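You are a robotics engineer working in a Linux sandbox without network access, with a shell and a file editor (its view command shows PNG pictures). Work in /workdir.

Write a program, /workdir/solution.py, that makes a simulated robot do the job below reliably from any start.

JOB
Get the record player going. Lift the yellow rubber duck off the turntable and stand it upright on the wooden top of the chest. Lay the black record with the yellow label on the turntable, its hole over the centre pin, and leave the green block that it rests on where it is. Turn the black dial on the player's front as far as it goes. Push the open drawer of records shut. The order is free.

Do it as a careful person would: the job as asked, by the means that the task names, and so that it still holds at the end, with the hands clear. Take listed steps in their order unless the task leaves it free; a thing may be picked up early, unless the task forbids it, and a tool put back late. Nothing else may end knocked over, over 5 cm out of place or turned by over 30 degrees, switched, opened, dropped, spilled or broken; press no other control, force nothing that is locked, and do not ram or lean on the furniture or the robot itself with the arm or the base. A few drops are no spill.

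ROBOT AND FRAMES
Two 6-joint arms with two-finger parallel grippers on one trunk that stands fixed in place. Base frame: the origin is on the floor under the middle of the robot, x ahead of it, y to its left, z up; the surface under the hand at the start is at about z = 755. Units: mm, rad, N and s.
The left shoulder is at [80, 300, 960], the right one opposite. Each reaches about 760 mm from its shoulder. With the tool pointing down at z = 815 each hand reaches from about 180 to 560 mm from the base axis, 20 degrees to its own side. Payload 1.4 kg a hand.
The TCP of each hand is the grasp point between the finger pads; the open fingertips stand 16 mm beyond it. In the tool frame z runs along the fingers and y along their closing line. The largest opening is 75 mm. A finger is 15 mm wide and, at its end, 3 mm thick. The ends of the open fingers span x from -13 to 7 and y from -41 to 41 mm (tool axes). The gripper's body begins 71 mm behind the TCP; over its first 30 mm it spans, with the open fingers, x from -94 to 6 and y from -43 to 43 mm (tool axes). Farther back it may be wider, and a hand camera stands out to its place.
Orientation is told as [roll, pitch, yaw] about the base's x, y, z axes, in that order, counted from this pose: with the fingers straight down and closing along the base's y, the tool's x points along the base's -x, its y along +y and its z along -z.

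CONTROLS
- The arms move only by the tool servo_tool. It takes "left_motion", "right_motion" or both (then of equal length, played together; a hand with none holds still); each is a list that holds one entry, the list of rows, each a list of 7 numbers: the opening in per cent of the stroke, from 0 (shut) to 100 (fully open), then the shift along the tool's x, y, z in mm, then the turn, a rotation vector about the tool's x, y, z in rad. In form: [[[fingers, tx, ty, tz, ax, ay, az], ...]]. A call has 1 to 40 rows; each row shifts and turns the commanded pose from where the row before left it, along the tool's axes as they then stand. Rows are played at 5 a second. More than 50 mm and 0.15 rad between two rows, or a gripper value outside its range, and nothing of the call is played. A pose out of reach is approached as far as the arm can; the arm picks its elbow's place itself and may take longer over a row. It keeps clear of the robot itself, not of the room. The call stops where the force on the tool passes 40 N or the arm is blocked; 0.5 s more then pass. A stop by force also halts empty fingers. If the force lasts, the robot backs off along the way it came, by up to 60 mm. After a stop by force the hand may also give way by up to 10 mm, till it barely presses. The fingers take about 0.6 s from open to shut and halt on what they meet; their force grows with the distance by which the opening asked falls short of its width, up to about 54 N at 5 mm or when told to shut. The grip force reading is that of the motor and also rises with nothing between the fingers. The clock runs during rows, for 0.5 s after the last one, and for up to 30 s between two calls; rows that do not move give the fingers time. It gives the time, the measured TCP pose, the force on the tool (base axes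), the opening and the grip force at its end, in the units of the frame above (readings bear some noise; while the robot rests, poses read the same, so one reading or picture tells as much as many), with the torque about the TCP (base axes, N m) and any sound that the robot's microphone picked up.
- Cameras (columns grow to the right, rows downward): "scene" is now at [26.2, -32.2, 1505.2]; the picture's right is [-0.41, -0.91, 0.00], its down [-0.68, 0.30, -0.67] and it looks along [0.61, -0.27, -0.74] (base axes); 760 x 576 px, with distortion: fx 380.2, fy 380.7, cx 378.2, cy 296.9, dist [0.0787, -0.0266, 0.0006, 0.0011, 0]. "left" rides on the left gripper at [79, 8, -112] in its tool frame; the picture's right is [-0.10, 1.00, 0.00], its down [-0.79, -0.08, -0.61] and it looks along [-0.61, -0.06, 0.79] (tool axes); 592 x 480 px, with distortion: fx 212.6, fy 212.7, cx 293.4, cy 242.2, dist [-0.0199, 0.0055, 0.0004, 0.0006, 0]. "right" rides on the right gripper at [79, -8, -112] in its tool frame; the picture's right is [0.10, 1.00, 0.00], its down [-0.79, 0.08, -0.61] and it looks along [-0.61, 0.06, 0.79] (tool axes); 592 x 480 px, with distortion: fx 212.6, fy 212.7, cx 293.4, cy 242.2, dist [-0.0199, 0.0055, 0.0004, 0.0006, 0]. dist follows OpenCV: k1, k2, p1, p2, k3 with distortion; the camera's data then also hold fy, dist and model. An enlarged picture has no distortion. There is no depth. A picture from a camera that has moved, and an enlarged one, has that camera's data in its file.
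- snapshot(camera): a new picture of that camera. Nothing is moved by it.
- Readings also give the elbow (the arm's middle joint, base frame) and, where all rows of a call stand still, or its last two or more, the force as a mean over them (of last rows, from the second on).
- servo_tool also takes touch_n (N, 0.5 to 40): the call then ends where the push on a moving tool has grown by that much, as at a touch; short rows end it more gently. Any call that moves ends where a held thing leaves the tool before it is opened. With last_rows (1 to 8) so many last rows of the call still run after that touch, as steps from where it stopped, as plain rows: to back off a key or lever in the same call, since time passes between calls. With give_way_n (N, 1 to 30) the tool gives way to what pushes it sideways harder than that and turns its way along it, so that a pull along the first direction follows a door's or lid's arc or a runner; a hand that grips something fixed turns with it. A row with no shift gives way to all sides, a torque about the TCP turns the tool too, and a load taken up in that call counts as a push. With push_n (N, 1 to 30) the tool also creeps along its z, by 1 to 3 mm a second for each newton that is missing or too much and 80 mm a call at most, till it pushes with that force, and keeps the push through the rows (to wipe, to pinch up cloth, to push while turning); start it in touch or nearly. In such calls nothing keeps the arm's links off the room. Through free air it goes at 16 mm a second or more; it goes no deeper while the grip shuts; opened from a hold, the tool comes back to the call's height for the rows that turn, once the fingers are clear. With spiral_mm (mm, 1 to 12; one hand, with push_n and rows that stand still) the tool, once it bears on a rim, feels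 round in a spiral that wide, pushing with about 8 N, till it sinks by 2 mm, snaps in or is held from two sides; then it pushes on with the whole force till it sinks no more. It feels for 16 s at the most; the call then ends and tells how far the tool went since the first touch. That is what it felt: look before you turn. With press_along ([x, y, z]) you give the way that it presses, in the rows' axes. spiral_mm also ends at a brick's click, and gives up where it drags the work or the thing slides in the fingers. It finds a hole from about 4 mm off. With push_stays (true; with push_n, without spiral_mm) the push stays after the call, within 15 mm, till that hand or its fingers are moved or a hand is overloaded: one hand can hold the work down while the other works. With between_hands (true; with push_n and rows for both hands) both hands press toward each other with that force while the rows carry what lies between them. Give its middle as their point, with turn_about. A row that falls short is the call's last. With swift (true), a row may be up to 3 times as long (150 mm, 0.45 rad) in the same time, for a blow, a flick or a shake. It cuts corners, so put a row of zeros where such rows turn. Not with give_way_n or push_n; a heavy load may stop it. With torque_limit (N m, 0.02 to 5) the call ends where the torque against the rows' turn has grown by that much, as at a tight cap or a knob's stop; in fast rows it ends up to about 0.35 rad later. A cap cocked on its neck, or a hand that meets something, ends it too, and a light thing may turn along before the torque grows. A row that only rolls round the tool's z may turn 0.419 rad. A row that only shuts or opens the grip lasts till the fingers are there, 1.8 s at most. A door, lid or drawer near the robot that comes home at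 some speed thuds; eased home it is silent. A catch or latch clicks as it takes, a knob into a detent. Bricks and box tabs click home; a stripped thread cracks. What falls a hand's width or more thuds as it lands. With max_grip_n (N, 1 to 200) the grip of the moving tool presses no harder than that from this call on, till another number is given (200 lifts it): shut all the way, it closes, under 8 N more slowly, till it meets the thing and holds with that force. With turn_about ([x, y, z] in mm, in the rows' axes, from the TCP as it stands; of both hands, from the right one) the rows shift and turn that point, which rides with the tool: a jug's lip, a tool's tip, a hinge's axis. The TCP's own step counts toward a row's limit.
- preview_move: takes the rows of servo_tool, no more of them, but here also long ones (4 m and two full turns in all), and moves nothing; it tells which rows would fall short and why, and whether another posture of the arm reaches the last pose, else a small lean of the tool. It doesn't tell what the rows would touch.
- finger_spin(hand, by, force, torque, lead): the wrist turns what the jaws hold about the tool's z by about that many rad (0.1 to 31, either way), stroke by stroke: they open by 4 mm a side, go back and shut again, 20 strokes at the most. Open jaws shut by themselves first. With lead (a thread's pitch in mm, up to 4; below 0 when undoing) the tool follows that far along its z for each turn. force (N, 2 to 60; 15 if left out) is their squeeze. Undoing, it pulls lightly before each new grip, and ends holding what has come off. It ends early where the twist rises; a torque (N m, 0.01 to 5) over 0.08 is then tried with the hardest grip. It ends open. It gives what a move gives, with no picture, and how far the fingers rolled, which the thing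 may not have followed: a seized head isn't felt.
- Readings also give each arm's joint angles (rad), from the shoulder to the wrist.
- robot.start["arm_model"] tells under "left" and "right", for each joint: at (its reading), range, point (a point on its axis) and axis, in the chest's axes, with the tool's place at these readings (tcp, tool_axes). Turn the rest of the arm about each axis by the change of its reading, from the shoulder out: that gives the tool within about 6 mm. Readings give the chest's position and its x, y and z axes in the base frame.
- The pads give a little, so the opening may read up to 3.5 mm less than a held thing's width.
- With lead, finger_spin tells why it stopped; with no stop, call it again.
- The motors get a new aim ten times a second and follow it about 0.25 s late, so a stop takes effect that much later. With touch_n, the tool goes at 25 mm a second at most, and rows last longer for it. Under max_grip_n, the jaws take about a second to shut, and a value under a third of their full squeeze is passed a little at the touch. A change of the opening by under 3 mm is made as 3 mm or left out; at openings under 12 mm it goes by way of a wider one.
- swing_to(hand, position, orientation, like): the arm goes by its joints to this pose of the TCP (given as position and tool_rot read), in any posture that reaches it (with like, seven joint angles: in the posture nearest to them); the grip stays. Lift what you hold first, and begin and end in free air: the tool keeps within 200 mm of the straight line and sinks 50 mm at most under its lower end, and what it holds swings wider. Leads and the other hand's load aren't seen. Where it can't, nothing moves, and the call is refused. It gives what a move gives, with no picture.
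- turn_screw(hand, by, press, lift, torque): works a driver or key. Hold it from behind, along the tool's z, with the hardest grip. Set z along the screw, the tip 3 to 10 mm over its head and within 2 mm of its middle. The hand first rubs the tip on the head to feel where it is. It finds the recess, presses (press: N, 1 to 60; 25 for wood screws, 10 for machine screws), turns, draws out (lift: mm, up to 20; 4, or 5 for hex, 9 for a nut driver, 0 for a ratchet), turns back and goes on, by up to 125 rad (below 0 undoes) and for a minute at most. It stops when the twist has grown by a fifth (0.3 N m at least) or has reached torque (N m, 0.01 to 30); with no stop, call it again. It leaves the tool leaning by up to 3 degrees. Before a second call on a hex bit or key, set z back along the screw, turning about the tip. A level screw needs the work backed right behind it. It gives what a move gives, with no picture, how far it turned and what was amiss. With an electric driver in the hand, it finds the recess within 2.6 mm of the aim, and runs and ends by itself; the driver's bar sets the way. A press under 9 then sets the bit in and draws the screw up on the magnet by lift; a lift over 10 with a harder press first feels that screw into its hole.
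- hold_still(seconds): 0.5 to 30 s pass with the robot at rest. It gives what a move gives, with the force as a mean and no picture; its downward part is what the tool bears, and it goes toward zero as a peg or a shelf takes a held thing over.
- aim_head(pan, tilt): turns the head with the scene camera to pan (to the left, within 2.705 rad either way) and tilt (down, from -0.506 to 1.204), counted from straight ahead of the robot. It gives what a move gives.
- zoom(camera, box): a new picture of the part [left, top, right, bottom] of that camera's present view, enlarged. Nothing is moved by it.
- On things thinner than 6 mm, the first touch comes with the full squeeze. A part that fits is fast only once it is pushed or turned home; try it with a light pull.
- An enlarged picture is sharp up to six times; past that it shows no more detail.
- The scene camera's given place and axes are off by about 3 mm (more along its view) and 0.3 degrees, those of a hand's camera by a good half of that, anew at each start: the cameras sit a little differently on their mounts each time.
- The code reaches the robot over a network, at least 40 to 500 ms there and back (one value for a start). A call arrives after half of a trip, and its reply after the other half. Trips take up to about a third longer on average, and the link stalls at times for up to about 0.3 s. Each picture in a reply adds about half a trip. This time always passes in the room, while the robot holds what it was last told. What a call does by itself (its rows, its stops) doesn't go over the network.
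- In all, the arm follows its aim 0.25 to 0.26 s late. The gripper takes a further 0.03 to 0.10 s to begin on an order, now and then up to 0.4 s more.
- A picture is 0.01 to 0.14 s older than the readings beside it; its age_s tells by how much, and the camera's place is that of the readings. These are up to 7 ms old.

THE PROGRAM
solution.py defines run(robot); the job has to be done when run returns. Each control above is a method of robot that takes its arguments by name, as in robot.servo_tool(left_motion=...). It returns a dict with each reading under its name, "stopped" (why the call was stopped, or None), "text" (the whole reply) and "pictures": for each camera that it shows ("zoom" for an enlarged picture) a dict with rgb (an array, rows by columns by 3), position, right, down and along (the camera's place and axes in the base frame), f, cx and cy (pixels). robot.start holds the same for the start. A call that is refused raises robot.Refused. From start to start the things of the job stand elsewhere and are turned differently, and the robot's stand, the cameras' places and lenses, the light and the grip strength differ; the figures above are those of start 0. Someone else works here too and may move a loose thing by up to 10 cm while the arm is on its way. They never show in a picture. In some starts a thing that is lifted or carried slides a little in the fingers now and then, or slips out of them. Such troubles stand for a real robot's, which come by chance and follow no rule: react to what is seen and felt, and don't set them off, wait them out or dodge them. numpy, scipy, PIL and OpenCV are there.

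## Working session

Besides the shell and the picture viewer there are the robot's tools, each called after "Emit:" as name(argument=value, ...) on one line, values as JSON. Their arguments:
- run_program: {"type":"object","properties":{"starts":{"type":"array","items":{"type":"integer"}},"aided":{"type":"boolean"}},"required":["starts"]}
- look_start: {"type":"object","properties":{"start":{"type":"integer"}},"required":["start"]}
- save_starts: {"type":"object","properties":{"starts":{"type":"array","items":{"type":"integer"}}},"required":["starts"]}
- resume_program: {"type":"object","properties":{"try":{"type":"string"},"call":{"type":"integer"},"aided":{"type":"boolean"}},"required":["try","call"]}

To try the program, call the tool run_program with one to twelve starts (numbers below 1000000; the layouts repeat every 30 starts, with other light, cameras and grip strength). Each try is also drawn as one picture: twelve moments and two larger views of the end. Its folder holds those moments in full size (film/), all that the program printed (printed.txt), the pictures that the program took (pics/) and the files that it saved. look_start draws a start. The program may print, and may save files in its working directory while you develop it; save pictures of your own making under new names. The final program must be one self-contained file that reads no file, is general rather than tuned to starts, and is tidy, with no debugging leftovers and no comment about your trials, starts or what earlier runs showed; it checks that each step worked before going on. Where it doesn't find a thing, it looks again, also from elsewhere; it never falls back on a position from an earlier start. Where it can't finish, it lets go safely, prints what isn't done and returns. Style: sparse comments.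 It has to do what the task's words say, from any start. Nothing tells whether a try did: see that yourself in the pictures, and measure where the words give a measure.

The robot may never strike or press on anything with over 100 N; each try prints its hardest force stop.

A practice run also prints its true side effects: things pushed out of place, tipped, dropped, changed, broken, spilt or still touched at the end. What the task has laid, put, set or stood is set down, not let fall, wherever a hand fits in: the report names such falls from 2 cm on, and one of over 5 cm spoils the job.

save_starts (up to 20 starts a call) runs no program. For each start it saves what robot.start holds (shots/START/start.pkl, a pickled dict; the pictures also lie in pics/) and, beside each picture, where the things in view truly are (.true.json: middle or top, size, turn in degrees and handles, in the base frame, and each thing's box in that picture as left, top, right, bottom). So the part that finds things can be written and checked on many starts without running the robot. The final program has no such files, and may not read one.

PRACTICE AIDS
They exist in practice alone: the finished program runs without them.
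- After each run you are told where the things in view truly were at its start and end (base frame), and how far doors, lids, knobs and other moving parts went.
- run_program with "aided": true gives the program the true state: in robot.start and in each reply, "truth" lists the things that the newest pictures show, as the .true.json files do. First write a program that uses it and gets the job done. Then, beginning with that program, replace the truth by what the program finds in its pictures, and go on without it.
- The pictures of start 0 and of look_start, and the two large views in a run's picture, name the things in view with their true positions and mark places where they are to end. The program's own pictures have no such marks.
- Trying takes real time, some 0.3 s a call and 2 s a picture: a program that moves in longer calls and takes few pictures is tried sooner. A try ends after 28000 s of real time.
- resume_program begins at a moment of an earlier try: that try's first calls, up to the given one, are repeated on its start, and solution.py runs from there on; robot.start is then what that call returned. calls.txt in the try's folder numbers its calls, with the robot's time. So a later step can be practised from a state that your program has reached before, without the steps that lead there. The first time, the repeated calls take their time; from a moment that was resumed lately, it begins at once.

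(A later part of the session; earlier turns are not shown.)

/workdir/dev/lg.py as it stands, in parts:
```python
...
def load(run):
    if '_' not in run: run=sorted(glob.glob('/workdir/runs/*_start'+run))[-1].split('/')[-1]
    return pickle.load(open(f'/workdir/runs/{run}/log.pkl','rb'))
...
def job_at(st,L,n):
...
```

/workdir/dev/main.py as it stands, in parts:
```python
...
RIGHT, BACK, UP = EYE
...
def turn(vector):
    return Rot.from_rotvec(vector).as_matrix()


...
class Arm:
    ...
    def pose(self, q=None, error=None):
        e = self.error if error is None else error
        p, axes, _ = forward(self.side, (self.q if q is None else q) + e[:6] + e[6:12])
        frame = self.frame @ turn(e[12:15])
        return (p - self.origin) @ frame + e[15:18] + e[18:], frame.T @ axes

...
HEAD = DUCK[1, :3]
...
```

```bash
cd /workdir/dev; cat lg.py; ls /workdir/runs/019_start14; python lg.py 019_start14 2 700 50 161 171 172; cat src/b_see.py
```

```text
import pickle,sys,glob
exec(open('/workdir/dev/main.py').read())
np.set_printoptions(precision=1,suppress=True,linewidth=200); d=np.degrees
def load(run):
    if '_' not in run: run=sorted(glob.glob('/workdir/runs/*_start'+run))[-1].split('/')[-1]
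    return pickle.load(open(f'/workdir/runs/{run}/log.pkl','rb'))
def bgr(p,g=.7): return np.clip((p['rgb'][:,:,::-1]/255.)**g*255,0,255).astype(np.uint8).copy()
def tile(ims,cols,w,out='/workdir/dev/t.jpg'):
    h=int(w*.8); ims=[cv2.resize(i,(w,h),interpolation=cv2.INTER_AREA) for i in ims]
    while len(ims)%cols: ims.append(ims[0]*0)
    cv2.imwrite(out,np.vstack([np.hstack(ims[i:i+cols]) for i in range(0,len(ims),cols)]))
def pic(L,n):
    p=list(L[n-1][2]['pictures'].values())[0]
    return p if p['rgb'].ndim==3 else dict(p,rgb=cv2.imdecode(p['rgb'],1))
def job_at(st,L,n):
    class R: start=st
    j=Job(R); S=L[n-1][4]
    for a in (j.arm,j.spare):
        a.origin,a.frame=S['origin'],S['frame']; a.reply=([st]+[l[2] for l in L[:n] if 'right_width' in l[2]])[-1]
    j.arm.error,j.arm.doubt,j.arm.load=S['error'],S['doubt'],S['load']; j.arm.opening=j.arm.width
    for k in ('duck','duck_yaw','record','block','drawer'): setattr(j,k,S[k])
    if S['eye']: j.eye_fit=EdgeFit(None,None,None,None,S['eye'][1],np.eye(6)); j.eye_fit.x=S['eye'][0]
    return j
def view_at(st,L,n):
    j=job_at(st,L,n); cam=L[n-1][1]['camera']; m=n
    while L[m-1][0]!='snapshot' or L[m-1][1]['camera']!=cam: m-=1
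    return j,j.view_of(cam,pic(L,n),View(pic(L,m)).white)
def draw(p,fit):
    im=bgr(p); im[...,0]=np.where(fit.free<.5,np.minimum(im[...,0].astype(int)+60,255),im[...,0])
    P,uv,t,n=fit.visible(fit.x); off,tr=fit.offsets(uv,t,n,2)
    for u,k in zip(uv,tr*np.exp(-.5*off**2)): cv2.circle(im,tuple(np.round(u*8).astype(int)),10,(0,255,0) if k>.4 else (0,0,255),-1,cv2.LINE_AA,3)
    return im
def dbox(im,v,lo,hi,c=(0,0,255),p=np.zeros(3),A=np.eye(3)):
    import itertools
    C=np.array(list(itertools.product(*zip(lo,hi))),float)
    for a,b in itertools.combinations(C,2):
        if (a!=b).sum()==1: cv2.polylines(im,[v.project(p+np.linspace(a,b,8)@A.T).astype(np.int32)],False,c,1,cv2.LINE_AA)
def dballs(im,v,C,R,c=(0,255,0)):
    for x,r in zip(C,R):
        dd=(x-v.position)@v.axes[:,2]
        if dd>r: cv2.circle(im,tuple(int(k) for k in v.project(x)),int(v.focal[0]*r/dd),c,1,cv2.LINE_AA)
if __name__=='__main__':
    st,L=load(sys.argv[1]); tile([bgr(pic(L,int(n))) for n in sys.argv[4:]],int(sys.argv[2]),int(sys.argv[3]))
calls.txt
dev.txt
film
film.png
log.pkl
pics
printed.txt
solution.py

# ---------------------------------------------------------------- the things

DECK, MAT, BLOCK = 70.4, 84., 60.
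PLAYER = (-130, -135, 0), (210, 135, 72)
RECORD, LABEL, HOLE = 87.5, 43.9, 19.
LEVEL = np.cos(rad(7))
DIAL = np.array([145., -146., 40.])
DRAWER_FRONT = -162.
DUCK = np.array([[-3., 0., 20.3, 34., 35.5, 20.2], [15.4, 0., 53.6, 20.4, 20.4, 20.8], [-29., 0., 23., 12., 27., 16.]])
HEAD = DUCK[1, :3]


def outline(corners, face, step):
    """Edge points of a bright patch: place, tangent, way to the bright side, surface normal."""
    corners, rows = np.array(corners, float), []
    for a, b in zip(corners, np.roll(corners, -1, 0)):
        along, count = unit(b - a), max(3, int(np.linalg.norm(b - a) / step))
        inward = np.cross(face, along)
        inward *= np.sign(inward @ (corners.mean(0) - a))
        rows += [[a + (b - a) * (i + .5) / count, along, inward, face] for i in range(count)]
    return np.array(rows)


def ring(radius, z, bright_side, count):
    a = (np.arange(count) + .5) * 2 * np.pi / count
    out = np.stack([np.cos(a), np.sin(a), 0 * a], 1)
    return np.stack([radius * out + z * UP, np.cross(UP, out), bright_side * out, np.tile(UP, (count, 1))], 1)


def front_patch(x0, x1, z0, z1, y, step):
    return outline([(x0, y, z0), (x1, y, z0), (x1, y, z1), (x0, y, z1)], -BACK, step)


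PLAYER_EDGES = np.concatenate([
    outline([(-120.3, -125.1, DECK), (200.1, -125.1, DECK), (200.1, 125.1, DECK), (-120.3, 125.1, DECK)], UP, 7),
    ring(96, MAT, 1, 100), front_patch(-110.2, 80.3, 19.6, 60.4, -135.6, 6)])
LABEL_EDGES = np.concatenate([ring(LABEL, 0, -1, 80), ring(HOLE, 0, 1, 30)])
TAG_EDGES = front_patch(-29.5, 56.5, -78.5, -58, DRAWER_FRONT - 0.7, 4)
TONE_ARM = np.array([(155, y, 125 - 0.24 * y, 8) for y in range(-50, 120, 11)]
                    + [(155, -67, 133, 17), (172, -67, 136, 12), (155, 85, 92, 22)])


def floor_under(p):
    if np.hypot(p[0], p[1]) < 100:
        return MAT
    return DECK if -130 < p[0] < 210 and abs(p[1]) < 135 else 0.


def over_chest(p, inset=0.):
    return -208 + inset < p[0] < 668 - inset and -165 + inset < p[1] < 268 - inset


def box_distance(points, low, high):
    d = np.maximum(np.array(low) - points, points - np.array(high))
    return np.linalg.norm(np.maximum(d, 0), axis=-1) + np.minimum(d.max(-1), 0)


def post_distance(points, centre, radius, bottom, top):
    flat = np.stack([np.linalg.norm(points[..., :2] - centre[:2], axis=-1), points[..., 2]], -1)
    return box_distance(flat, (-radius, bottom), (radius, top))


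def robot_distance(points):
    """From the trunk and the folded left arm, for points in the base frame."""
    return np.minimum(box_distance(points, (-80, -433, 805), (161, 433, 871)),
                      box_distance(points, (-150, -90, 0), (130, 600, 1600)))


def body_distance(points):
    """From the duck's body, for points in the duck's own axes."""
    offset = points - DUCK[0, :3]
    size = np.linalg.norm(offset / DUCK[0, 3:], axis=-1)
    return (size - 1) * size / np.linalg.norm(offset / DUCK[0, 3:] ** 2, axis=-1)


# ---------------------------------------------------------------- seeing

def sample(image, uv):
    flat = np.asarray(uv, np.float32).reshape(-1, 2)
    grid = np.concatenate([flat, np.zeros((-len(flat) % 512, 2), np.float32)]).reshape(-1, 512, 2)
    out = cv2.remap(image, grid, None, cv2.INTER_LINEAR)
    return out.reshape(-1, *image.shape[2:])[:len(flat)].reshape(*uv.shape[:-1], *image.shape[2:])


class View:
    """A picture with its camera; free is 0 where the robot hides the room."""

    def __init__(self, picture, white=None):
        rgb = picture['rgb'].astype(np.float32)
        if white is None:
            pixels = rgb[::4, ::4].reshape(-1, 3)
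            pale = pixels[pixels.min(1) >= np.percentile(pixels.min(1), 65)]
            white = np.median(pale, 0) + 1
        self.white = white / white.mean()
        self.rgb = cv2.GaussianBlur(rgb / self.white, (0, 0), 0.6)
        self.grey = np.ascontiguousarray(self.rgb[..., 1])
        self.chroma = np.maximum(self.rgb[..., :2].min(2) - self.rgb[..., 2], 0)
        self.yellow = self.chroma / (self.rgb.max(2) + 15)
        self.position = np.array(picture['position'], float)
        self.axes = np.array([picture['right'], picture['down'], picture['along']], float).T
        self.focal = np.array([picture['f'], picture.get('fy', picture['f'])])
        self.centre = np.array([picture['cx'], picture['cy']])
        self.dist = np.array(picture.get('dist', [0] * 5), float)
        self.size = np.array(rgb.shape[1::-1])
        self.free = np.ones(rgb.shape[:2], np.float32)

    def project(self, points):
        d = (points - self.position) @ self.axes
        x, y = (np.clip(d[..., i] / np.maximum(d[..., 2], 1), -2.5, 2.5) for i in (0, 1))
        r, (k1, k2, p1, p2, _) = x * x + y * y, self.dist
        s = 1 + k1 * np.minimum(r, 2.5) + k2 * np.minimum(r, 2.5) ** 2
        bent = [x * s + 2 * p1 * x * y + p2 * (r + 2 * x * x), y * s + p1 * (r + 2 * y * y) + 2 * p2 * x * y]
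        return self.centre + self.focal * np.stack(bent, -1)

    def rays(self, uv):
        flat = (np.asarray(uv, float).reshape(-1, 1, 2) - self.centre) / self.focal
        xy = cv2.undistortPoints(flat, EYE, self.dist).reshape(-1, 2)
        return unit(np.c_[xy, np.ones(len(xy))] @ self.axes.T)

    def at_height(self, ray, z):
        return self.position + ray * (z - self.position[2]) / min(ray[2], -1e-3)

    def hide_balls(self, centres, radii):
        depth = (centres - self.position) @ self.axes[:, 2]
        for uv, d, r in zip(self.project(centres), depth, radii):
            if d > 1.5 * r:
                cv2.circle(self.free, (int(uv[0]), int(uv[1])), int(self.focal[0] * (r + 4) / d), 0, -1)

    def hide_hull(self, points):
        points = points[unit(points - self.position) @ self.axes[:, 2] > 0.2]
        if len(points) > 2:
            cv2.fillConvexPoly(self.free, cv2.convexHull(self.project(points).astype(np.int32)), 0)

    def hide_gripper(self, p, axes, width):
        parts = [[(x, y, z) for x in (-96, 8) for y in (-43, 43) for z in (-69, -95)],
                 [(x, y, z) for x in (-76, -12) for y in (-31, 31) for z in (-90, -150)]]
        finger = ((13, -8, 4), (-28, -45, 10), (-58, -90, 27), (-78, -96, 28))
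        for s in (1, -1):
            for pair in zip(finger, finger[1:]):
                parts.append([(x, s * (width / 2 + y), z) for z, back, t in pair for x in (back, 10) for y in (-1, t)])
        for part in parts:
            self.hide_hull(p + np.array(part) @ axes.T)
        self.free = cv2.erode(self.free, np.ones((int(self.focal[0] / 100) * 2 + 1,) * 2))

    def yellow_blobs(self, level):
        """Pixel lists of the yellow patches, largest first."""
        mask = (self.yellow > level) & (self.chroma > 14 + 100 * (level - 0.2)) & (self.free > 0)
        mask = cv2.morphologyEx(mask.astype(np.uint8), cv2.MORPH_CLOSE, np.ones((3, 3)))
        _, labels, stats, _ = cv2.connectedComponentsWithStats(mask)
        order = [i for i in np.argsort(-stats[:, 4]) if i and stats[i, 4] > 30]
        return [np.argwhere(labels == i)[:, ::-1] for i in order[:25]]


class EdgeFit:
    """Moves an edge model, by a turn about pivot and a shift, onto the edges of a picture."""

    def __init__(self, view, image, free, edges, pivot, spread):
        self.view, self.image, self.free, self.edges, self.pivot = view, image, free, edges, pivot
        self.root, self.stiffness = np.linalg.cholesky(spread).T, np.linalg.inv(spread)
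        self.x, self.support, self.seen, self.information = np.zeros(6), 0., 0, np.zeros((6, 6))

    def strain(self, x):
        return (x @ self.stiffness * x).sum(-1)

    def move(self, points, x=None):
        x = self.x if x is None else x
        return (points - self.pivot) @ np.swapaxes(turn(x[..., :3]), -1, -2) + (self.pivot + x[..., 3:])[..., None, :]

    def undo(self, p, axes):
        back = turn(-self.x[:3])
        return self.pivot + back @ (p - self.pivot - self.x[3:]), back @ axes

    def visible(self, x):
        view, points = self.view, self.move(self.edges[:, 0], x)
        along, inward, face = (self.edges[:, i] @ turn(x[:3]).T for i in (1, 2, 3))
        uv, sight = view.project(points), unit(points - view.position)
        tangent = unit(view.project(points + 0.5 * along) - uv + 1e-9)
        normal = tangent[:, ::-1] * [-1, 1]
        normal *= np.sign(((view.project(points + 0.5 * inward) - uv) * normal).sum(1))[:, None]
        ok = (sight @ view.axes[:, 2] > 0.4) & ((sight * face).sum(1) < -0.02)
        ok &= (uv > 3).all(1) & (uv < view.size - 4).all(1) & (sample(self.free, uv) > 0.99)
        return self.edges[ok, 0], uv[ok], tangent[ok], normal[ok]

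    def offsets(self, uv, tangent, normal, reach):
        blur = max(0.8, reach / 6)
        s = np.arange(-reach - 3, reach + 3.01, 0.5)
        line = uv[:, None] + normal[:, None] * s[:, None]
        profile = np.mean([sample(self.image, line + k * tangent[:, None]) for k in (-1.5, 0, 1.5)], 0)
        slope = 2 * gaussian_filter1d(profile, 2 * blur, order=1, axis=1)
        contrast = slope / (gaussian_filter1d(profile, 3 * blur, axis=1) + 12)
        peak = (slope >= np.roll(slope, 1, 1)) & (slope > np.roll(slope, -1, 1)) & (np.abs(s) <= reach)
        score = peak * np.minimum(contrast, 0.15 + 0.2 * contrast) * np.exp(-0.5 * (s / reach) ** 2)
        k, i = np.arange(len(uv)), np.clip(score.argmax(1), 1, len(s) - 2)
        a, b, c, found = slope[k, i - 1], slope[k, i], slope[k, i + 1], score[k, i] > 0
        offset = s[i] + found * 0.25 * (a - c) / np.minimum(a - 2 * b + c, -1e-6)
        return offset, found * np.clip((contrast[k, i] - 0.02) / 0.04, 0, 1)

    def polish(self, x, reaches):
        steps = np.array([1e-4] * 3 + [0.02] * 3)
        for reach in reaches:
            points, uv, tangent, normal = self.visible(x)
            if len(points) < 8:
                return x, 0., 0, np.zeros((6, 6))
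            offset, trust = self.offsets(uv, tangent, normal, reach)
            jacobian = ((self.view.project(self.move(points, x + np.diag(steps))) - uv) * normal).sum(-1).T / steps
            change = np.zeros(6)
            for k in range(1, 7):
                weight = trust / 4 / (1 + ((offset - jacobian @ change) / max(0.5, reach * 0.6 ** k)) ** 2) ** 2
                information = jacobian.T @ (jacobian * weight[:, None])
                change = np.linalg.solve(information + self.stiffness, jacobian.T @ (weight * offset) - self.stiffness @ x)
            x = x + change
        return x, (trust * np.exp(-0.5 * (offset - jacobian @ change) ** 2)).sum(), len(points), information

    def search(self, tries=3000, blur=3.5, reaches=(8, 5, 3, 2, 2)):
        points, _, _, normal = (part[::2] for part in self.visible(np.zeros(6)))
        if len(points) < 4:
            return self
        smooth = cv2.GaussianBlur(np.log(self.image + 15), (0, 0), blur)
        slope = np.dstack([cv2.Sobel(smooth, cv2.CV_32F, 1, 0), cv2.Sobel(smooth, cv2.CV_32F, 0, 1)]) * blur / 8
        slope *= (self.free / (np.linalg.norm(slope, axis=2) + 0.1))[..., None]
        random = np.random.default_rng(0)

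        def rate(x):
            match = (sample(slope, self.view.project(self.move(points, x))) * normal).sum(-1)
            return np.maximum(match, -0.1).mean(1) - 0.004 * self.strain(x)

        x = random.normal(size=(tries, 6)) @ self.root
        x = x[np.argsort(-rate(x))[:24]]
        for scale in (.3, .2, .12):
            near = x[:, None] + random.normal(size=(24, 40, 6)) @ self.root * scale * (np.arange(40) > 0)[:, None]
            x = near[np.arange(24), rate(near.reshape(-1, 6)).reshape(24, 40).argmax(1)]
        fits = [self.polish(guess, reaches) for guess in [np.zeros(6), *x[np.argsort(-rate(x))[:5]]]]
        self.x, self.support, self.seen, self.information = max(fits, key=lambda f: f[1] - 0.5 * self.strain(f[0]))
        return self


def placed(edges, origin, axes):
    edges = edges @ axes.T
    edges[:, 0] += origin
    return edges


def fit_player(view, pivot, spread, origin=np.zeros(3), axes=EYE, **options):
    free = view.free * (cv2.dilate(view.yellow, np.ones((5, 5))) < 0.36)
    return EdgeFit(view, view.grey, free, placed(PLAYER_EDGES, origin, axes), pivot, spread).search(**options)


def find_player(view, top=755., cell=8.):
    """Matches the pale deck, dark mat and wooden rim in a plan view; returns support, origin, axes."""
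    xs, ys = np.arange(-400, 1250, cell), np.arange(-1200, 1200, cell)
    plan = np.stack([*np.meshgrid(xs, ys), np.full((len(ys), len(xs)), top + 76)], -1)
    ahead = unit(plan - view.position) @ view.axes[:, 2] > 0.55
    colour = np.log(sample(view.rgb, view.project(plan)) * ahead[..., None] + 15)
    light, red = colour[..., 1], colour[..., 0] - colour[..., 1]
    gx, gy = np.meshgrid(*[np.arange(-34, 35) * cell] * 2)
    radius, guesses = np.hypot(gx, gy), []

    def mean(image, mask):
        return cv2.filter2D(image, -1, (mask / mask.sum()).astype(np.float32))

    dark = mean(light, (radius < 90) & (radius > 45))
    for a in rad(np.arange(0, 360, 5)):
        x, y = gx * np.cos(a) + gy * np.sin(a), gy * np.cos(a) - gx * np.sin(a)
        outside = np.maximum(np.abs(x - 40) - 160, np.abs(y) - 125)
        deck, rim = (outside < -4) & (radius > 106), (outside > 4) & (outside < 30) & (y < 110)
        pale = mean(light, deck)
        spread = np.sqrt(np.maximum(mean(light * light, deck) - pale * pale, 0))
        score = pale - np.maximum(dark, mean(light, rim)) - 0.7 * spread
        score += 2 * np.minimum(mean(red, rim) - mean(red, deck), 0.3)
        i, j = np.unravel_index(score.argmax(), score.shape)
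        guesses.append((score[i, j], np.array([xs[j], ys[i], top]), turn(a * UP)))
    found = []
    for sector in range(0, 72, 9):
        _, origin, axes = max(guesses[sector:sector + 9], key=lambda g: g[0])
        fit = fit_player(view, origin, variances(.003, .003, .06, 10, 10, 6), origin, axes, tries=600, blur=2.)
        found.append((fit.support, origin + fit.x[3:], turn(fit.x[2] * UP) @ axes))
    return max(found, key=lambda f: f[0])


def duck_cover(view, rays, place, axes, softness):
    """How far each ray meets the duck, from 0 to 1."""
    eye, local, depth = (view.position - place) @ axes, rays @ axes, []
    for part in DUCK:
        a, b = (eye - part[:3]) / part[3:], unit(local / part[3:])
        depth.append((1 - np.sqrt(np.maximum(a @ a - (b @ a) ** 2, 0))) * part[3:].mean())
    return 0.5 + 0.5 * np.tanh(np.max(depth, 0) / softness)


def fit_duck(view, guess, sigma, yaws):
    """Fits the upright duck's outline to the yellow around guess; returns overlap, place, yaw."""
    middle = guess + 35 * UP
    sight = unit(middle - view.position)
    across = unit(np.cross(sight, UP))
    a, b = combinations(*[np.linspace(-75, 75, 56)] * 2)
    points = middle + np.outer(a, across) + np.outer(b, np.cross(sight, across))
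    uv = view.project(points)
    yellow, chroma, light = (sample(image, uv) for image in (view.yellow, view.chroma, view.grey))
    free = sample(view.free, uv) > 0.99
    if guess[2] < DECK / 2:
        free &= box_distance(points[:, None] - np.outer(np.arange(20, 200, 8), sight), *PLAYER).min(1) > 5
    ground, level = np.percentile(yellow * free, [45, 92])
    if level < max(0.25, ground + 0.05):
        return 0., guess, 0.
    pure, strong = (yellow - ground) / (level - ground), chroma / np.percentile(chroma * free, 92)
    target = np.clip(4 * np.minimum(pure - 0.52, strong - 0.38) + 0.5, 0, 1)
    glare = light >= np.percentile(light[target > 0.5], 60)
    body = np.pad((target > 0.5).reshape(56, 56), 12)
    body |= binary_closing(body, np.ones((3, 3)), 8) & np.pad(glare.reshape(56, 56), 12)
    body |= np.pad((glare & (yellow > 0.3 * level)).reshape(56, 56), 12)
    filled = binary_fill_holes(body)[12:-12, 12:-12].ravel()
    target = np.where(filled & (target < 0.5), 1, target)[free]
    rays = unit(points[free] - view.position)

    def cover(x, softness):
        return duck_cover(view, rays, guess + x[:3], turn(x[3] * UP), softness)

    def solve(x, softness):
        return least_squares(lambda x: np.r_[cover(x, softness) - target, x[:3] / sigma], x,
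                             x_scale=[1, 1, 1, .05], diff_step=None, max_nfev=12)

    rough = sorted((solve(np.array([0, 0, 0, yaw]), 3.) for yaw in yaws), key=lambda r: r.cost)
    x = min((solve(r.x, 1.5) for r in rough[:3]), key=lambda r: r.cost).x
    model = cover(x, 1.)
    return np.minimum(model, target).sum() / max(np.maximum(model, target).sum(), 450), guess + x[:3], x[3]


def find_duck(view):
    found = [(0., None, 0.)]
    for blob in view.yellow_blobs(0.3) + view.yellow_blobs(0.5):
        ray = unit(view.rays(blob).mean(0))
        for floor in (MAT, DECK, 0.):
            guess = view.at_height(ray, floor + 32) - 32 * UP
            area = len(blob) * (np.linalg.norm(guess - view.position) / view.focal[0]) ** 2
            if over_chest(guess) and floor_under(guess) == floor and 1200 < area < 20000:
                found.append(fit_duck(view, guess, [15, 15, 1], rad(np.arange(0, 360, 45))))
    return max(found, key=lambda f: f[0])


def fit_label(view, guess, spread, normal=UP, **options):
    """Returns the share of the label's edge that was found, its centre and its normal."""
    edges = placed(LABEL_EDGES, guess, tilted(normal))
    fit = EdgeFit(view, view.chroma, view.free, edges, guess, spread).search(**options)
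    return fit.support / len(edges), guess + fit.x[3:], turn(fit.x[:3]) @ normal


def label_guesses(view, rays, heights):
    """Level at the given heights, where None is the height that the patch's width tells, or leaning."""
    ray = unit(rays.mean(0))

    def by_width(across):
        low, high = np.percentile(np.arctan2(rays @ across, rays @ ray), [0.5, 99.5])
        return view.position + unit(ray + across * (low + high) / 2) * 0.97 * LABEL / np.sin((high - low) / 2 + 1e-4)

    centre = by_width(unit(np.cross(ray, UP)))
    if -120 < centre[2] < 200:
        yield from ((centre if z is None else view.at_height(ray, z), UP) for z in heights)
    (_, minor, major), ways = np.linalg.eigh(np.cov(rays.T) + 1e-12 * EYE)
    centre = by_width(ways[:, 2])
    normal = unit(np.sign(ways[2, 1]) * ways[:, 1] * np.sqrt(major - minor) - ray * np.sqrt(minor))
    if -60 < centre[2] < 220 and 0.6 < normal[2] < LEVEL:
        yield centre, normal


def find_label(view, heights):
    found = [(0., None, UP)]
    for blob in view.yellow_blobs(0.2) + view.yellow_blobs(0.45):
        for guess, normal in label_guesses(view, view.rays(blob), heights):
            spread = variances(.04, .04, .001, 6, 6, 6) * (1 if normal[2] > LEVEL else 6)
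            if over_chest(guess, -30):
                found.append(fit_label(view, guess, spread, normal, tries=500, blur=2.))
    return max(found, key=lambda f: f[0] * (1 if f[2][2] > LEVEL else 0.9 * (f[0] > 0.65)))


def dial_angle(view):
    """The turn of the dial, told by the white mark on its wing; None where the mark is not seen."""
    face = DIAL - 11 * BACK
    scale = view.focal[0] / np.linalg.norm(face - view.position)
    image = cv2.GaussianBlur(np.log(view.grey + 15), (0, 0), 0.35 * scale)
    mark = front_patch(-1.1, 1.1, 4, 12.2, 0, 1)

    def match(angles, xs, zs):
        angle, x, z = combinations(angles, xs, zs)
        axes, origin = np.swapaxes(turn(np.outer(angle, BACK)), 1, 2), face + np.stack([x, 0 * x, z], 1)[:, None]
        inside, outside = (sample(image, view.project(origin + (mark[:, 0] + s * mark[:, 2]) @ axes)) for s in (.4, -.4))
        score = np.tanh(3 * (inside - outside)).mean(1) + (inside - outside).mean(1)
        return [values[score.argmax()] for values in (score, angle, x, z)]

    _, angle, x, z = match(rad(np.arange(-12, 79, 3)), *[np.linspace(-5, 5, 26)] * 2)
    fine = np.linspace(-1, 1, 21)
    score, angle, _, _ = match(angle + rad(5) * fine, x + 0.8 * fine, z + 0.8 * fine)
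    return angle if score > 1.15 else None


def drawer_gap(view):
    """How far the drawer stands open, told by its white tag; None where the tag is not seen."""
    gaps = np.arange(-10., 200.)
    points, inward = TAG_EDGES[:, 0] - gaps[:, None, None] * BACK, TAG_EDGES[:, 2]
    inside, outside = (view.project(points + 3 * s * inward) for s in (1, -1))
    contrast = np.log((sample(view.grey, inside) + 10) / (sample(view.grey, outside) + 10))
    score = (np.minimum(contrast, 0.4) * sample(view.free, outside)).mean(1)
    # The tags of the drawers below look like this one farther out, so the first match counts.
    matches = gaps[score > max(0.2, 0.8 * score.max())]
    return matches[matches < matches[0] + 8].mean() if len(matches) else None
```

View /workdir/dev/t.jpg

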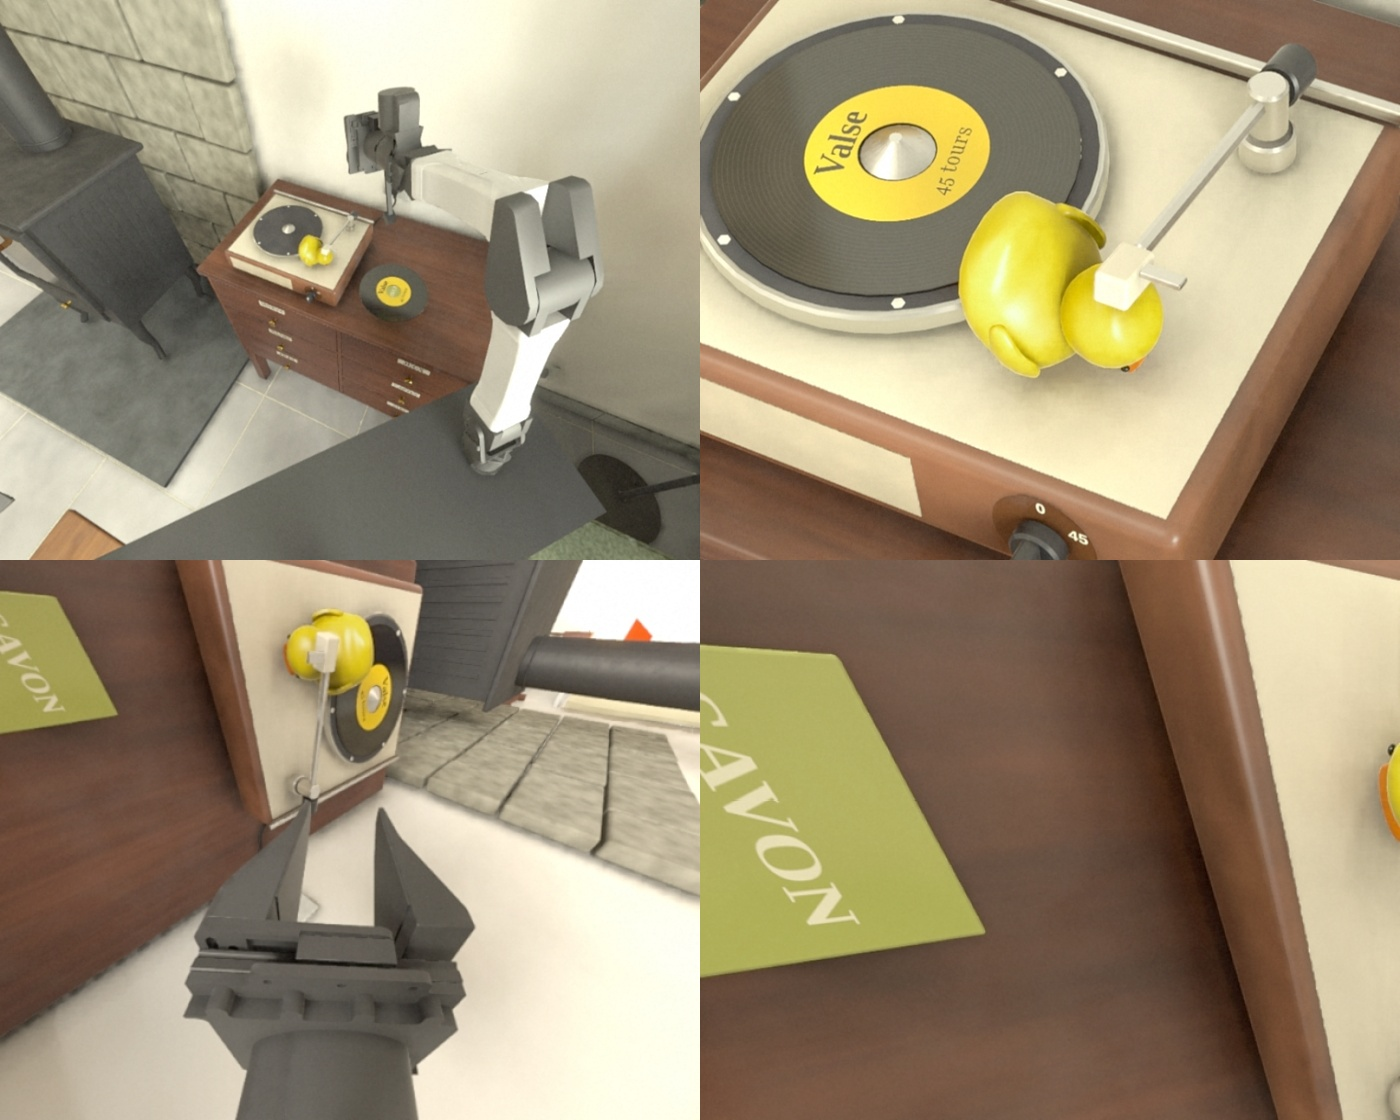

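```bash
cd /workdir; for f in runs/*/dev.txt; do if grep -q -E "slipped|lost its load|left the tool|DROP|drop" $f; then echo "== $f"; grep -o -E "TRUE duck \[[^]]*\] y-?[0-9]+ t[0-9]+|Hitch.*" $f | uniq | tr '\n' '|' | cut -c1-520; echo; fi; done; cat dev/hook_drop.py
```

```text
== runs/010_start21/dev.txt
TRUE duck [-20 -30 122] y170 t2|TRUE duck [-12 -37 193] y173 t1|TRUE duck [335 142  74] y173 t2|TRUE duck [332 134  37] y174 t0|

== runs/015_start24/dev.txt
TRUE duck [ -9 -48 122] y-171 t0|Hitch: the right arm was stopped in row 5 (right hand): the held thing left the tool; the commanded pose is now the measured one.|TRUE duck [-37  31 122] y-102 t0|TRUE duck [-47   6 122] y-69 t0|TRUE duck [303 166  38] y-64 t0|

== runs/015_start8/dev.txt
TRUE duck [ 45  -7 122] y-120 t0|TRUE duck [ 18 -42 122] y180 t0|Hitch: the right arm was stopped in row 4 (right hand): the held thing left the tool; the commanded pose is now the measured one.|Hitch: the duck slipped out of the fingers.|TRUE duck [ 17 -38 122] y180 t0|TRUE duck [338 148  38] y167 t0|

== runs/016_start10/dev.txt
TRUE duck [  4 -38 122] y-138 t1|Hitch: the right arm was short of its pose.|Hitch: the right arm was left.|TRUE duck [ 19 196  38] y-77 t0|Hitch: the duck is not in sight.|

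== runs/016_start14/dev.txt
TRUE duck [ -6  45 122] y-41 t0|Hitch: the right arm was left.|TRUE duck [-183  -40   38] y11 t0|

== runs/016_start15/dev.txt
TRUE duck [-38  -3 122] y-121 t1|Hitch: the right arm was left.|TRUE duck [ 86 104 110] y-143 t14|Hitch: the right arm was left.|TRUE duck [108 188  37] y-124 t0|Hitch: the duck is not in sight.|

== runs/016_start18/dev.txt
TRUE duck [ -7  42 122] y45 t0|Hitch: the right arm was left.|TRUE duck [ 84 190  38] y-28 t0|Hitch: the duck is not in sight.|

== runs/016_start2/dev.txt
TRUE duck [-30 -18 123] y40 t2|Hitch: the right arm was left.|TRUE duck [122 -13  96] y72 t131|Hitch: the duck is not where it was.|

== runs/016_start21/dev.txt
TRUE duck [-20 -30 122] y170 t2|Hitch: the right arm was left.|TRUE duck [ 97 101 107] y126 t0|Hitch: the right arm was left.|TRUE duck [126 208  37] y-82 t0|Hitch: the duck is not in sight.|

== runs/016_start26/dev.txt
TRUE duck [-15 -41 122] y-125 t0|Hitch: the right arm was left.|TRUE duck [  367 -1098  -720] y101 t0|Hitch: the duck is not in sight.|

== runs/016_start5/dev.txt
TRUE duck [ -2  57 122] y76 t0|Hitch: the right arm was left.|TRUE duck [ 31 176  38] y153 t0|Hitch: the duck is not in sight.|

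== runs/017_start10/dev.txt
TRUE duck [  4 -38 122] y-138 t1|TRUE duck [539  13  38] y-149 t0|Hitch: the right arm was left.|Hitch: the record is not in sight.|

== runs/017_start11/dev.txt
TRUE duck [ 45  15 121] y163 t0|TRUE duck [364 148  37] y171 t0|Hitch: the right arm was left.|Hitch: the record is not in sight.|

== runs/017_start14/dev.txt
TRUE duck [ -6  45 122] y-41 t0|TRUE duck [334 166  38] y-34 t0|Hitch: the right arm was left.|Hitch: the record is not in sight.|

== runs/017_start26/dev.txt
TRUE duck [-15 -41 122] y-125 t0|TRUE duck [326 166  38] y-125 t0|Hitch: the right arm was left.|Hitch: the record is not in sight.|

== runs/017_start5/dev.txt
TRUE duck [ -2  57 122] y76 t0|TRUE duck [340 137  38] y76 t0|Hitch: the right arm was left.|Hitch: the record is not in sight.|

== runs/018_start10/dev.txt
TRUE duck [  4 -38 122] y-138 t1|TRUE duck [518  61  38] y168 t0|Hitch: the right arm was left.|

== runs/018_start11/dev.txt
TRUE duck [ 45  15 121] y163 t0|Hitch: the hand has lost its load.|TRUE duck [-129  175   37] y-13 t0|Hitch: the duck is not in sight.|Hitch: the right arm was left.|Hitch: the record is not in sight.|

== runs/018_start14/dev.txt
TRUE duck [ -6  45 122] y-41 t0|TRUE duck [335 164  38] y-40 t0|Hitch: the right arm was left.|Hitch: the record is not in sight.|

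== runs/018_start18/dev.txt
TRUE duck [ -7  42 122] y45 t0|TRUE duck [344 140  38] y72 t0|Hitch: the right arm was left.|TRUE duck [327 143  38] y83 t0|Hitch: there is no way to reach the record.|

== runs/018_start21/dev.txt
TRUE duck [-20 -30 122] y170 t2|TRUE duck [336 145  37] y168 t0|Hitch: the right arm was left.|

== runs/018_start26/dev.txt
TRUE duck [-15 -41 122] y-125 t0|TRUE duck [326 166  38] y-126 t0|Hitch: the right arm was left.|

== runs/019_start14/dev.txt
TRUE duck [ -6  45 122] y-41 t0|Hitch: test.|Hitch: the duck slipped out of the fingers.|TRUE duck [122 -63 109] y22 t59|Hitch: the duck is not where it was.|


_send=Arm.send; _D=dict(n=0,at=None,rng=None)
def _snd(s,aims,openings=None,**k):
    j=_J[0]
    if _D['rng'] is None: _D['rng']=np.random.default_rng(int(abs(s.robot.start['right_position'][0])*10)+SEED)
    if j.held!=DROP or _D['n']>=NDROP or openings is not None:
        if j.held!=DROP: _D['at']=None
        return _send(s,aims,openings,**k)
    if _D['at'] is None: _D['at']=_D['rng'].uniform(*DRANGE)
    P=forward(s.side,np.array([s.aim,*aims]))[0]; c=np.cumsum(np.linalg.norm(np.diff(P,axis=0),axis=1))
    if c[-1]<_D['at']: _D['at']-=c[-1]; return _send(s,aims,openings,**k)
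    i=int(np.argmax(c>=_D['at']))+1; _D['n']+=1; _D['at']=None
    aims=list(aims[:i+2]); aims+=[aims[-1]]*(i+2-len(aims))
    _send(s,aims,[0]*(i-1)+([75]*3 if DROP=='duck' else [0]*3)); print('DROP',s.pose()[0].round())
    if DROP=='record':
        p,ax=s.pose(); q=allowed(s.solve(p-35*unit(ax@j.hold*FLAT),ax)[0]); a=[s.aim]+s.between(s.aim,q,42); _send(s,a,[0]+[75]*(len(a)-1))
    _send(s,[s.aim])
    return 'left'
Arm.send=_snd
Job.dial_turned=lambda s:True
_wrap(Job,'rub',lambda a,r:str(r))
```

```bash
cd /workdir/dev; cat > q12.py <<'E'
from lg import *
import os
for r in sorted(glob.glob('/workdir/runs/01[2-9]_*')):
    if not os.path.exists(r+'/log.pkl'): continue
    try: st,L=load(r.split('/')[-1])
    except Exception as e: continue
    for n,l in enumerate(L):
        if l[0]=='servo_tool' and l[3].startswith('grip') and 'duck' in l[3] and 35<l[2]['right_width']<50 and l[2]['right_grasp_force']>5:
            try: j=job_at(st,L,n+1); p,A=j.arm.pose()
            except Exception as e: print(r,e); break
            h=(j.duck+turn(j.duck_yaw*UP)@HEAD-p)@A
            g=-UP@A
            ws=[]; slip=''
            for m in L[n:]:
                if m[0]!='servo_tool': continue
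                if m[2]['stopped']: slip='SLIP %.1fs'%(m[2]['time_s']-l[2]['time_s']); break
                if m[1]['right_motion'][0][-1][0]>0: break
                ws.append(m[2]['right_width'])
            print(r.split('/')[-1],h.round(1),'pitch %.0f'%d(np.arcsin(g[2])),'margin %.1f'%((7-h[0])/g[0]),'w %.1f..%.1f'%(min(ws),max(ws)),'F',l[2]['right_grasp_force'],'T%.0f'%(m[2]['time_s']-l[2]['time_s']),slip)
E
python q12.py
```

```text
012_start30 [8.9 0.5 0.9] pitch 13 margin -2.0 w 41.3..41.3 F 16.2 T20 
012_start31 [-3.7 -2.8 -1.3] pitch 26 margin 11.8 w 47.0..47.0 F 16.1 T14 
012_start32 [ 1.7  0.1 -2. ] pitch 50 margin 8.2 w 42.3..42.3 F 17.0 T14 
012_start33 [-0.9 -1.9 -2.5] pitch 22 margin 8.5 w 46.2..46.2 F 16.3 T16 
012_start34 [1.9 0.5 0.5] pitch 29 margin 5.8 w 44.1..44.1 F 16.8 T15 
012_start35 [0.9 1.4 1.1] pitch 38 margin 7.8 w 46.2..46.2 F 16.1 T15 
012_start40 [ 1.3  0.8 -1.7] pitch 41 margin 8.3 w 42.3..42.3 F 16.0 T15 
012_start41 [2.4 0.5 0.6] pitch 38 margin 6.3 w 39.8..39.8 F 19.4 T18 
012_start45 [3.9 0.9 2.6] pitch 49 margin 4.8 w 47.6..47.6 F 16.8 T13 
012_start48 [-1.7 -0.3 -1.2] pitch 50 margin 13.6 w 47.0..47.0 F 16.6 T12 
013_start36 [-0.8 -1.4 -1.5] pitch 26 margin 8.7 w 43.4..43.4 F 16.7 T16 
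013_start38 [-2.7  0.7 -1.7] pitch 23 margin 10.8 w 36.4..37.2 F 18.0 T18 
013_start42 [ 7.3 -2.3 -7.3] pitch 20 margin -0.5 w 45.2..45.2 F 19.6 T13 
013_start43 [ 4.3 -2.3 -0.7] pitch 16 margin 3.8 w 45.4..45.4 F 16.4 T14 
013_start44 [ 0.8 -1.1 -1.5] pitch 23 margin 7.8 w 43.9..43.9 F 17.2 T16 
013_start46 [ 3.  -0.6 -0.7] pitch 20 margin 4.3 w 40.3..41.0 F 16.2 T15 
013_start47 [ 0.3  2.2 -1.3] pitch 17 margin 7.1 w 40.6..43.0 F 16.1 T18 
013_start50 [2.3 0.4 1. ] pitch 26 margin 5.2 w 42.0..42.0 F 20.7 T17 
013_start52 [ 0.3  2.2 -0.7] pitch 26 margin 7.4 w 42.1..42.1 F 18.6 T17 
013_start58 [-1.9  2.6 -0.5] pitch 17 margin 9.8 w 40.9..41.2 F 17.3 T18 
013_start61 [ 0.8 -0.1 -0.3] pitch 20 margin 6.9 w 40.2..40.2 F 17.2 T17 
013_start77 [1.3 0.3 3.3] pitch 16 margin 6.1 w 41.2..41.2 F 17.3 T16 
014_start53 [ 2.1 -0.2  2.3] pitch 23 margin 5.4 w 45.3..45.3 F 17.1 T20 
014_start54 [ 1.8 -0.8  0.5] pitch 29 margin 5.9 w 45.8..45.8 F 15.6 T24 
014_start55 [ 2.6 -1.3  0.8] pitch 26 margin 4.9 w 46.0..46.0 F 18.0 T17 
014_start56 [ 5.4  1.2 -1. ] pitch 23 margin 1.8 w 46.8..47.4 F 18.3 T16 
014_start57 [ 5.6 -0.5  1.9] pitch 49 margin 2.2 w 41.6..42.3 F 15.9 T12 
014_start59 [3.5 0.2 0.3] pitch 50 margin 5.6 w 41.3..41.3 F 16.4 T14 
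014_start60 [-2.   3.9  5.9] pitch 17 margin 9.6 w 41.2..41.2 F 16.6 T23 
014_start63 [ 2.6  0.  -0.3] pitch 17 margin 4.6 w 47.7..47.7 F 16.0 T15 
014_start66 [4.5 1.6 0.1] pitch 26 margin 2.8 w 42.1..42.1 F 16.7 T16 
014_start68 [ 3.6 -0.7  0. ] pitch 26 margin 3.8 w 45.4..45.6 F 19.4 T13 
014_start69 [ 2.6  1.3 -0.7] pitch 8 margin 4.4 w 43.9..43.9 F 17.1 T17 
014_start72 [2.  0.9 2. ] pitch 32 margin 5.9 w 42.1..42.1 F 20.7 T15 
015_start10 [3.6 0.2 0.1] pitch 44 margin 5.4 w 45.8..46.4 F 16.2 T14 
015_start17 [1.1 1.5 8. ] pitch 17 margin 6.2 w 42.1..42.1 F 16.4 T17 
015_start2 [-2.5  1.2 -2.4] pitch 50 margin 15.6 w 46.2..46.2 F 16.0 T15 
015_start24 [ 3.  -1.5  0.9] pitch 29 margin 4.6 w 46.2..46.2 F 15.7 T6 SLIP 6.3s
015_start24 [5.5 2.7 9.5] pitch 23 margin 1.6 w 42.0..42.6 F 15.4 T15 
015_start5 [ 2.3 -1.9  1.3] pitch 38 margin 6.1 w 46.5..46.5 F 16.3 T15 
015_start8 [ 0.1  0.6 -0.1] pitch 27 margin 7.7 w 45.1..45.1 F 19.1 T2 SLIP 1.9s
015_start8 [ 1.9 -0.3  0.8] pitch 23 margin 5.5 w 41.9..45.0 F 18.2 T18 
019_start14 [ 0.4 -0.8  4.6] pitch 23 margin 7.3 w 41.6..41.6 F 16.7 T4 SLIP 3.5s
019_start26 [ 2.8  1.8 -1.1] pitch 23 margin 4.6 w 47.5..47.5 F 16.9 T21 
```

```bash
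cd /workdir/dev; cp -r src src_v5; cat sub.py; grep -n "rad(np.arange" src/*.py; grep -n "ring(" src/*.py | grep -v bearing; awk 'length>120 {print FILENAME": "FNR": "length}' src/*.py; python -m pyflakes main.py 2>&1 | head
```

```text
def sub(f,a,b):
    f='/workdir/dev/'+f; s=open(f).read(); assert s.count(a)==1,(a,s.count(a)); open(f,'w').write(s.replace(a,b))
src/a_arm.py:63:    return rad(np.arange(first, last + step / 2, step))
src/b_see.py:263:    for a in rad(np.arange(0, 360, 5)):
src/b_see.py:336:                found.append(fit_duck(view, guess, [15, 15, 1], rad(np.arange(0, 360, 45))))
src/b_see.py:389:    _, angle, x, z = match(rad(np.arange(-12, 79, 3)), *[np.linspace(-5, 5, 26)] * 2)
src/c_job.py:164:        heading, pitch, roll, distance = combinations(rad(np.arange(70, 200, 15)), rad(np.arange(25, 71, 15)),
src/c_job.py:165:                                                      rad(np.arange(-120, 121, 30)), [280, 350, 420])
src/c_job.py:440:                                        rad(np.arange(-120, 121, 10)), rad([0, 4, 8, 12]))
src/c_job.py:512:        sides, biases = combinations([-np.pi / 2, np.pi / 2], rad(np.arange(-30, 61, 15)))
src/c_job.py:515:            heading, pitch, lean = combinations(rad(np.arange(20, 240, 3)), rad(np.arange(2, 14, 1.5)), rad([-4, 0, 4]))
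src/c_job.py:546:        swing, pitch, lean, shift = combinations(rad(np.arange(-15, 16, 1.5)), rad(np.arange(2, 14, 1.)),
src/c_job.py:573:        x, y, z, swing = combinations(np.arange(0, 361, 30), np.arange(-60, 91, 30), [0, 40, 80], rad(np.arange(-45, 76, 15)))
src/c_job.py:597:        heading, pitch, lean = combinations(rad(np.arange(20, 240, 2)), rad(np.arange(2, 14, 1.)), rad([-4, -2, 0, 2, 4]))
src/c_job.py:673:        need, tilts = DIAL_STOP + rad(16) - self.dial, rad(np.arange(-60, 61, 7.5))
src/c_job.py:675:                                                self.dial + rad(np.arange(-180, 180, 10)), tilts, tilts)
src/b_see.py:25:def ring(radius, z, bright_side, count):
src/b_see.py:37:    ring(96, MAT, 1, 100), front_patch(-110.2, 80.3, 19.6, 60.4, -135.6, 6)])
src/b_see.py:38:LABEL_EDGES = np.concatenate([ring(LABEL, 0, -1, 80), ring(HOLE, 0, 1, 30)])
src/c_job.py:79:        known = [p + ring(45, z, 1, 8)[:, 0] for p, z in ((self.duck, 45), (self.record, 0)) if p is not None]
src/c_job.py:113:            view.hide_hull(self.record + ring(LABEL + 3, 0, 1, 16)[:, 0])
src/c_job.py:565:        arm.load = np.c_[hold + ring(RECORD - 2, 0, 1, 16)[:, 0, [0, 2, 1]], np.full(16, 4)]
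src/c_job.py:578:        seen = np.clip(self.sight_gaps(q, centre[:, None] + ring(LABEL, 0, 1, 8)[:, 0]), -10, 10).sum(1)
src/b_see.py: 211: 123
src/b_see.py: 385: 121
src/c_job.py: 573: 126
src/c_job.py: 579: 127
src/c_job.py: 597: 122
src/c_job.py: 630: 121
src/c_job.py: 661: 121
src/c_job.py: 685: 122
python3.13: No module named pyflakes
```

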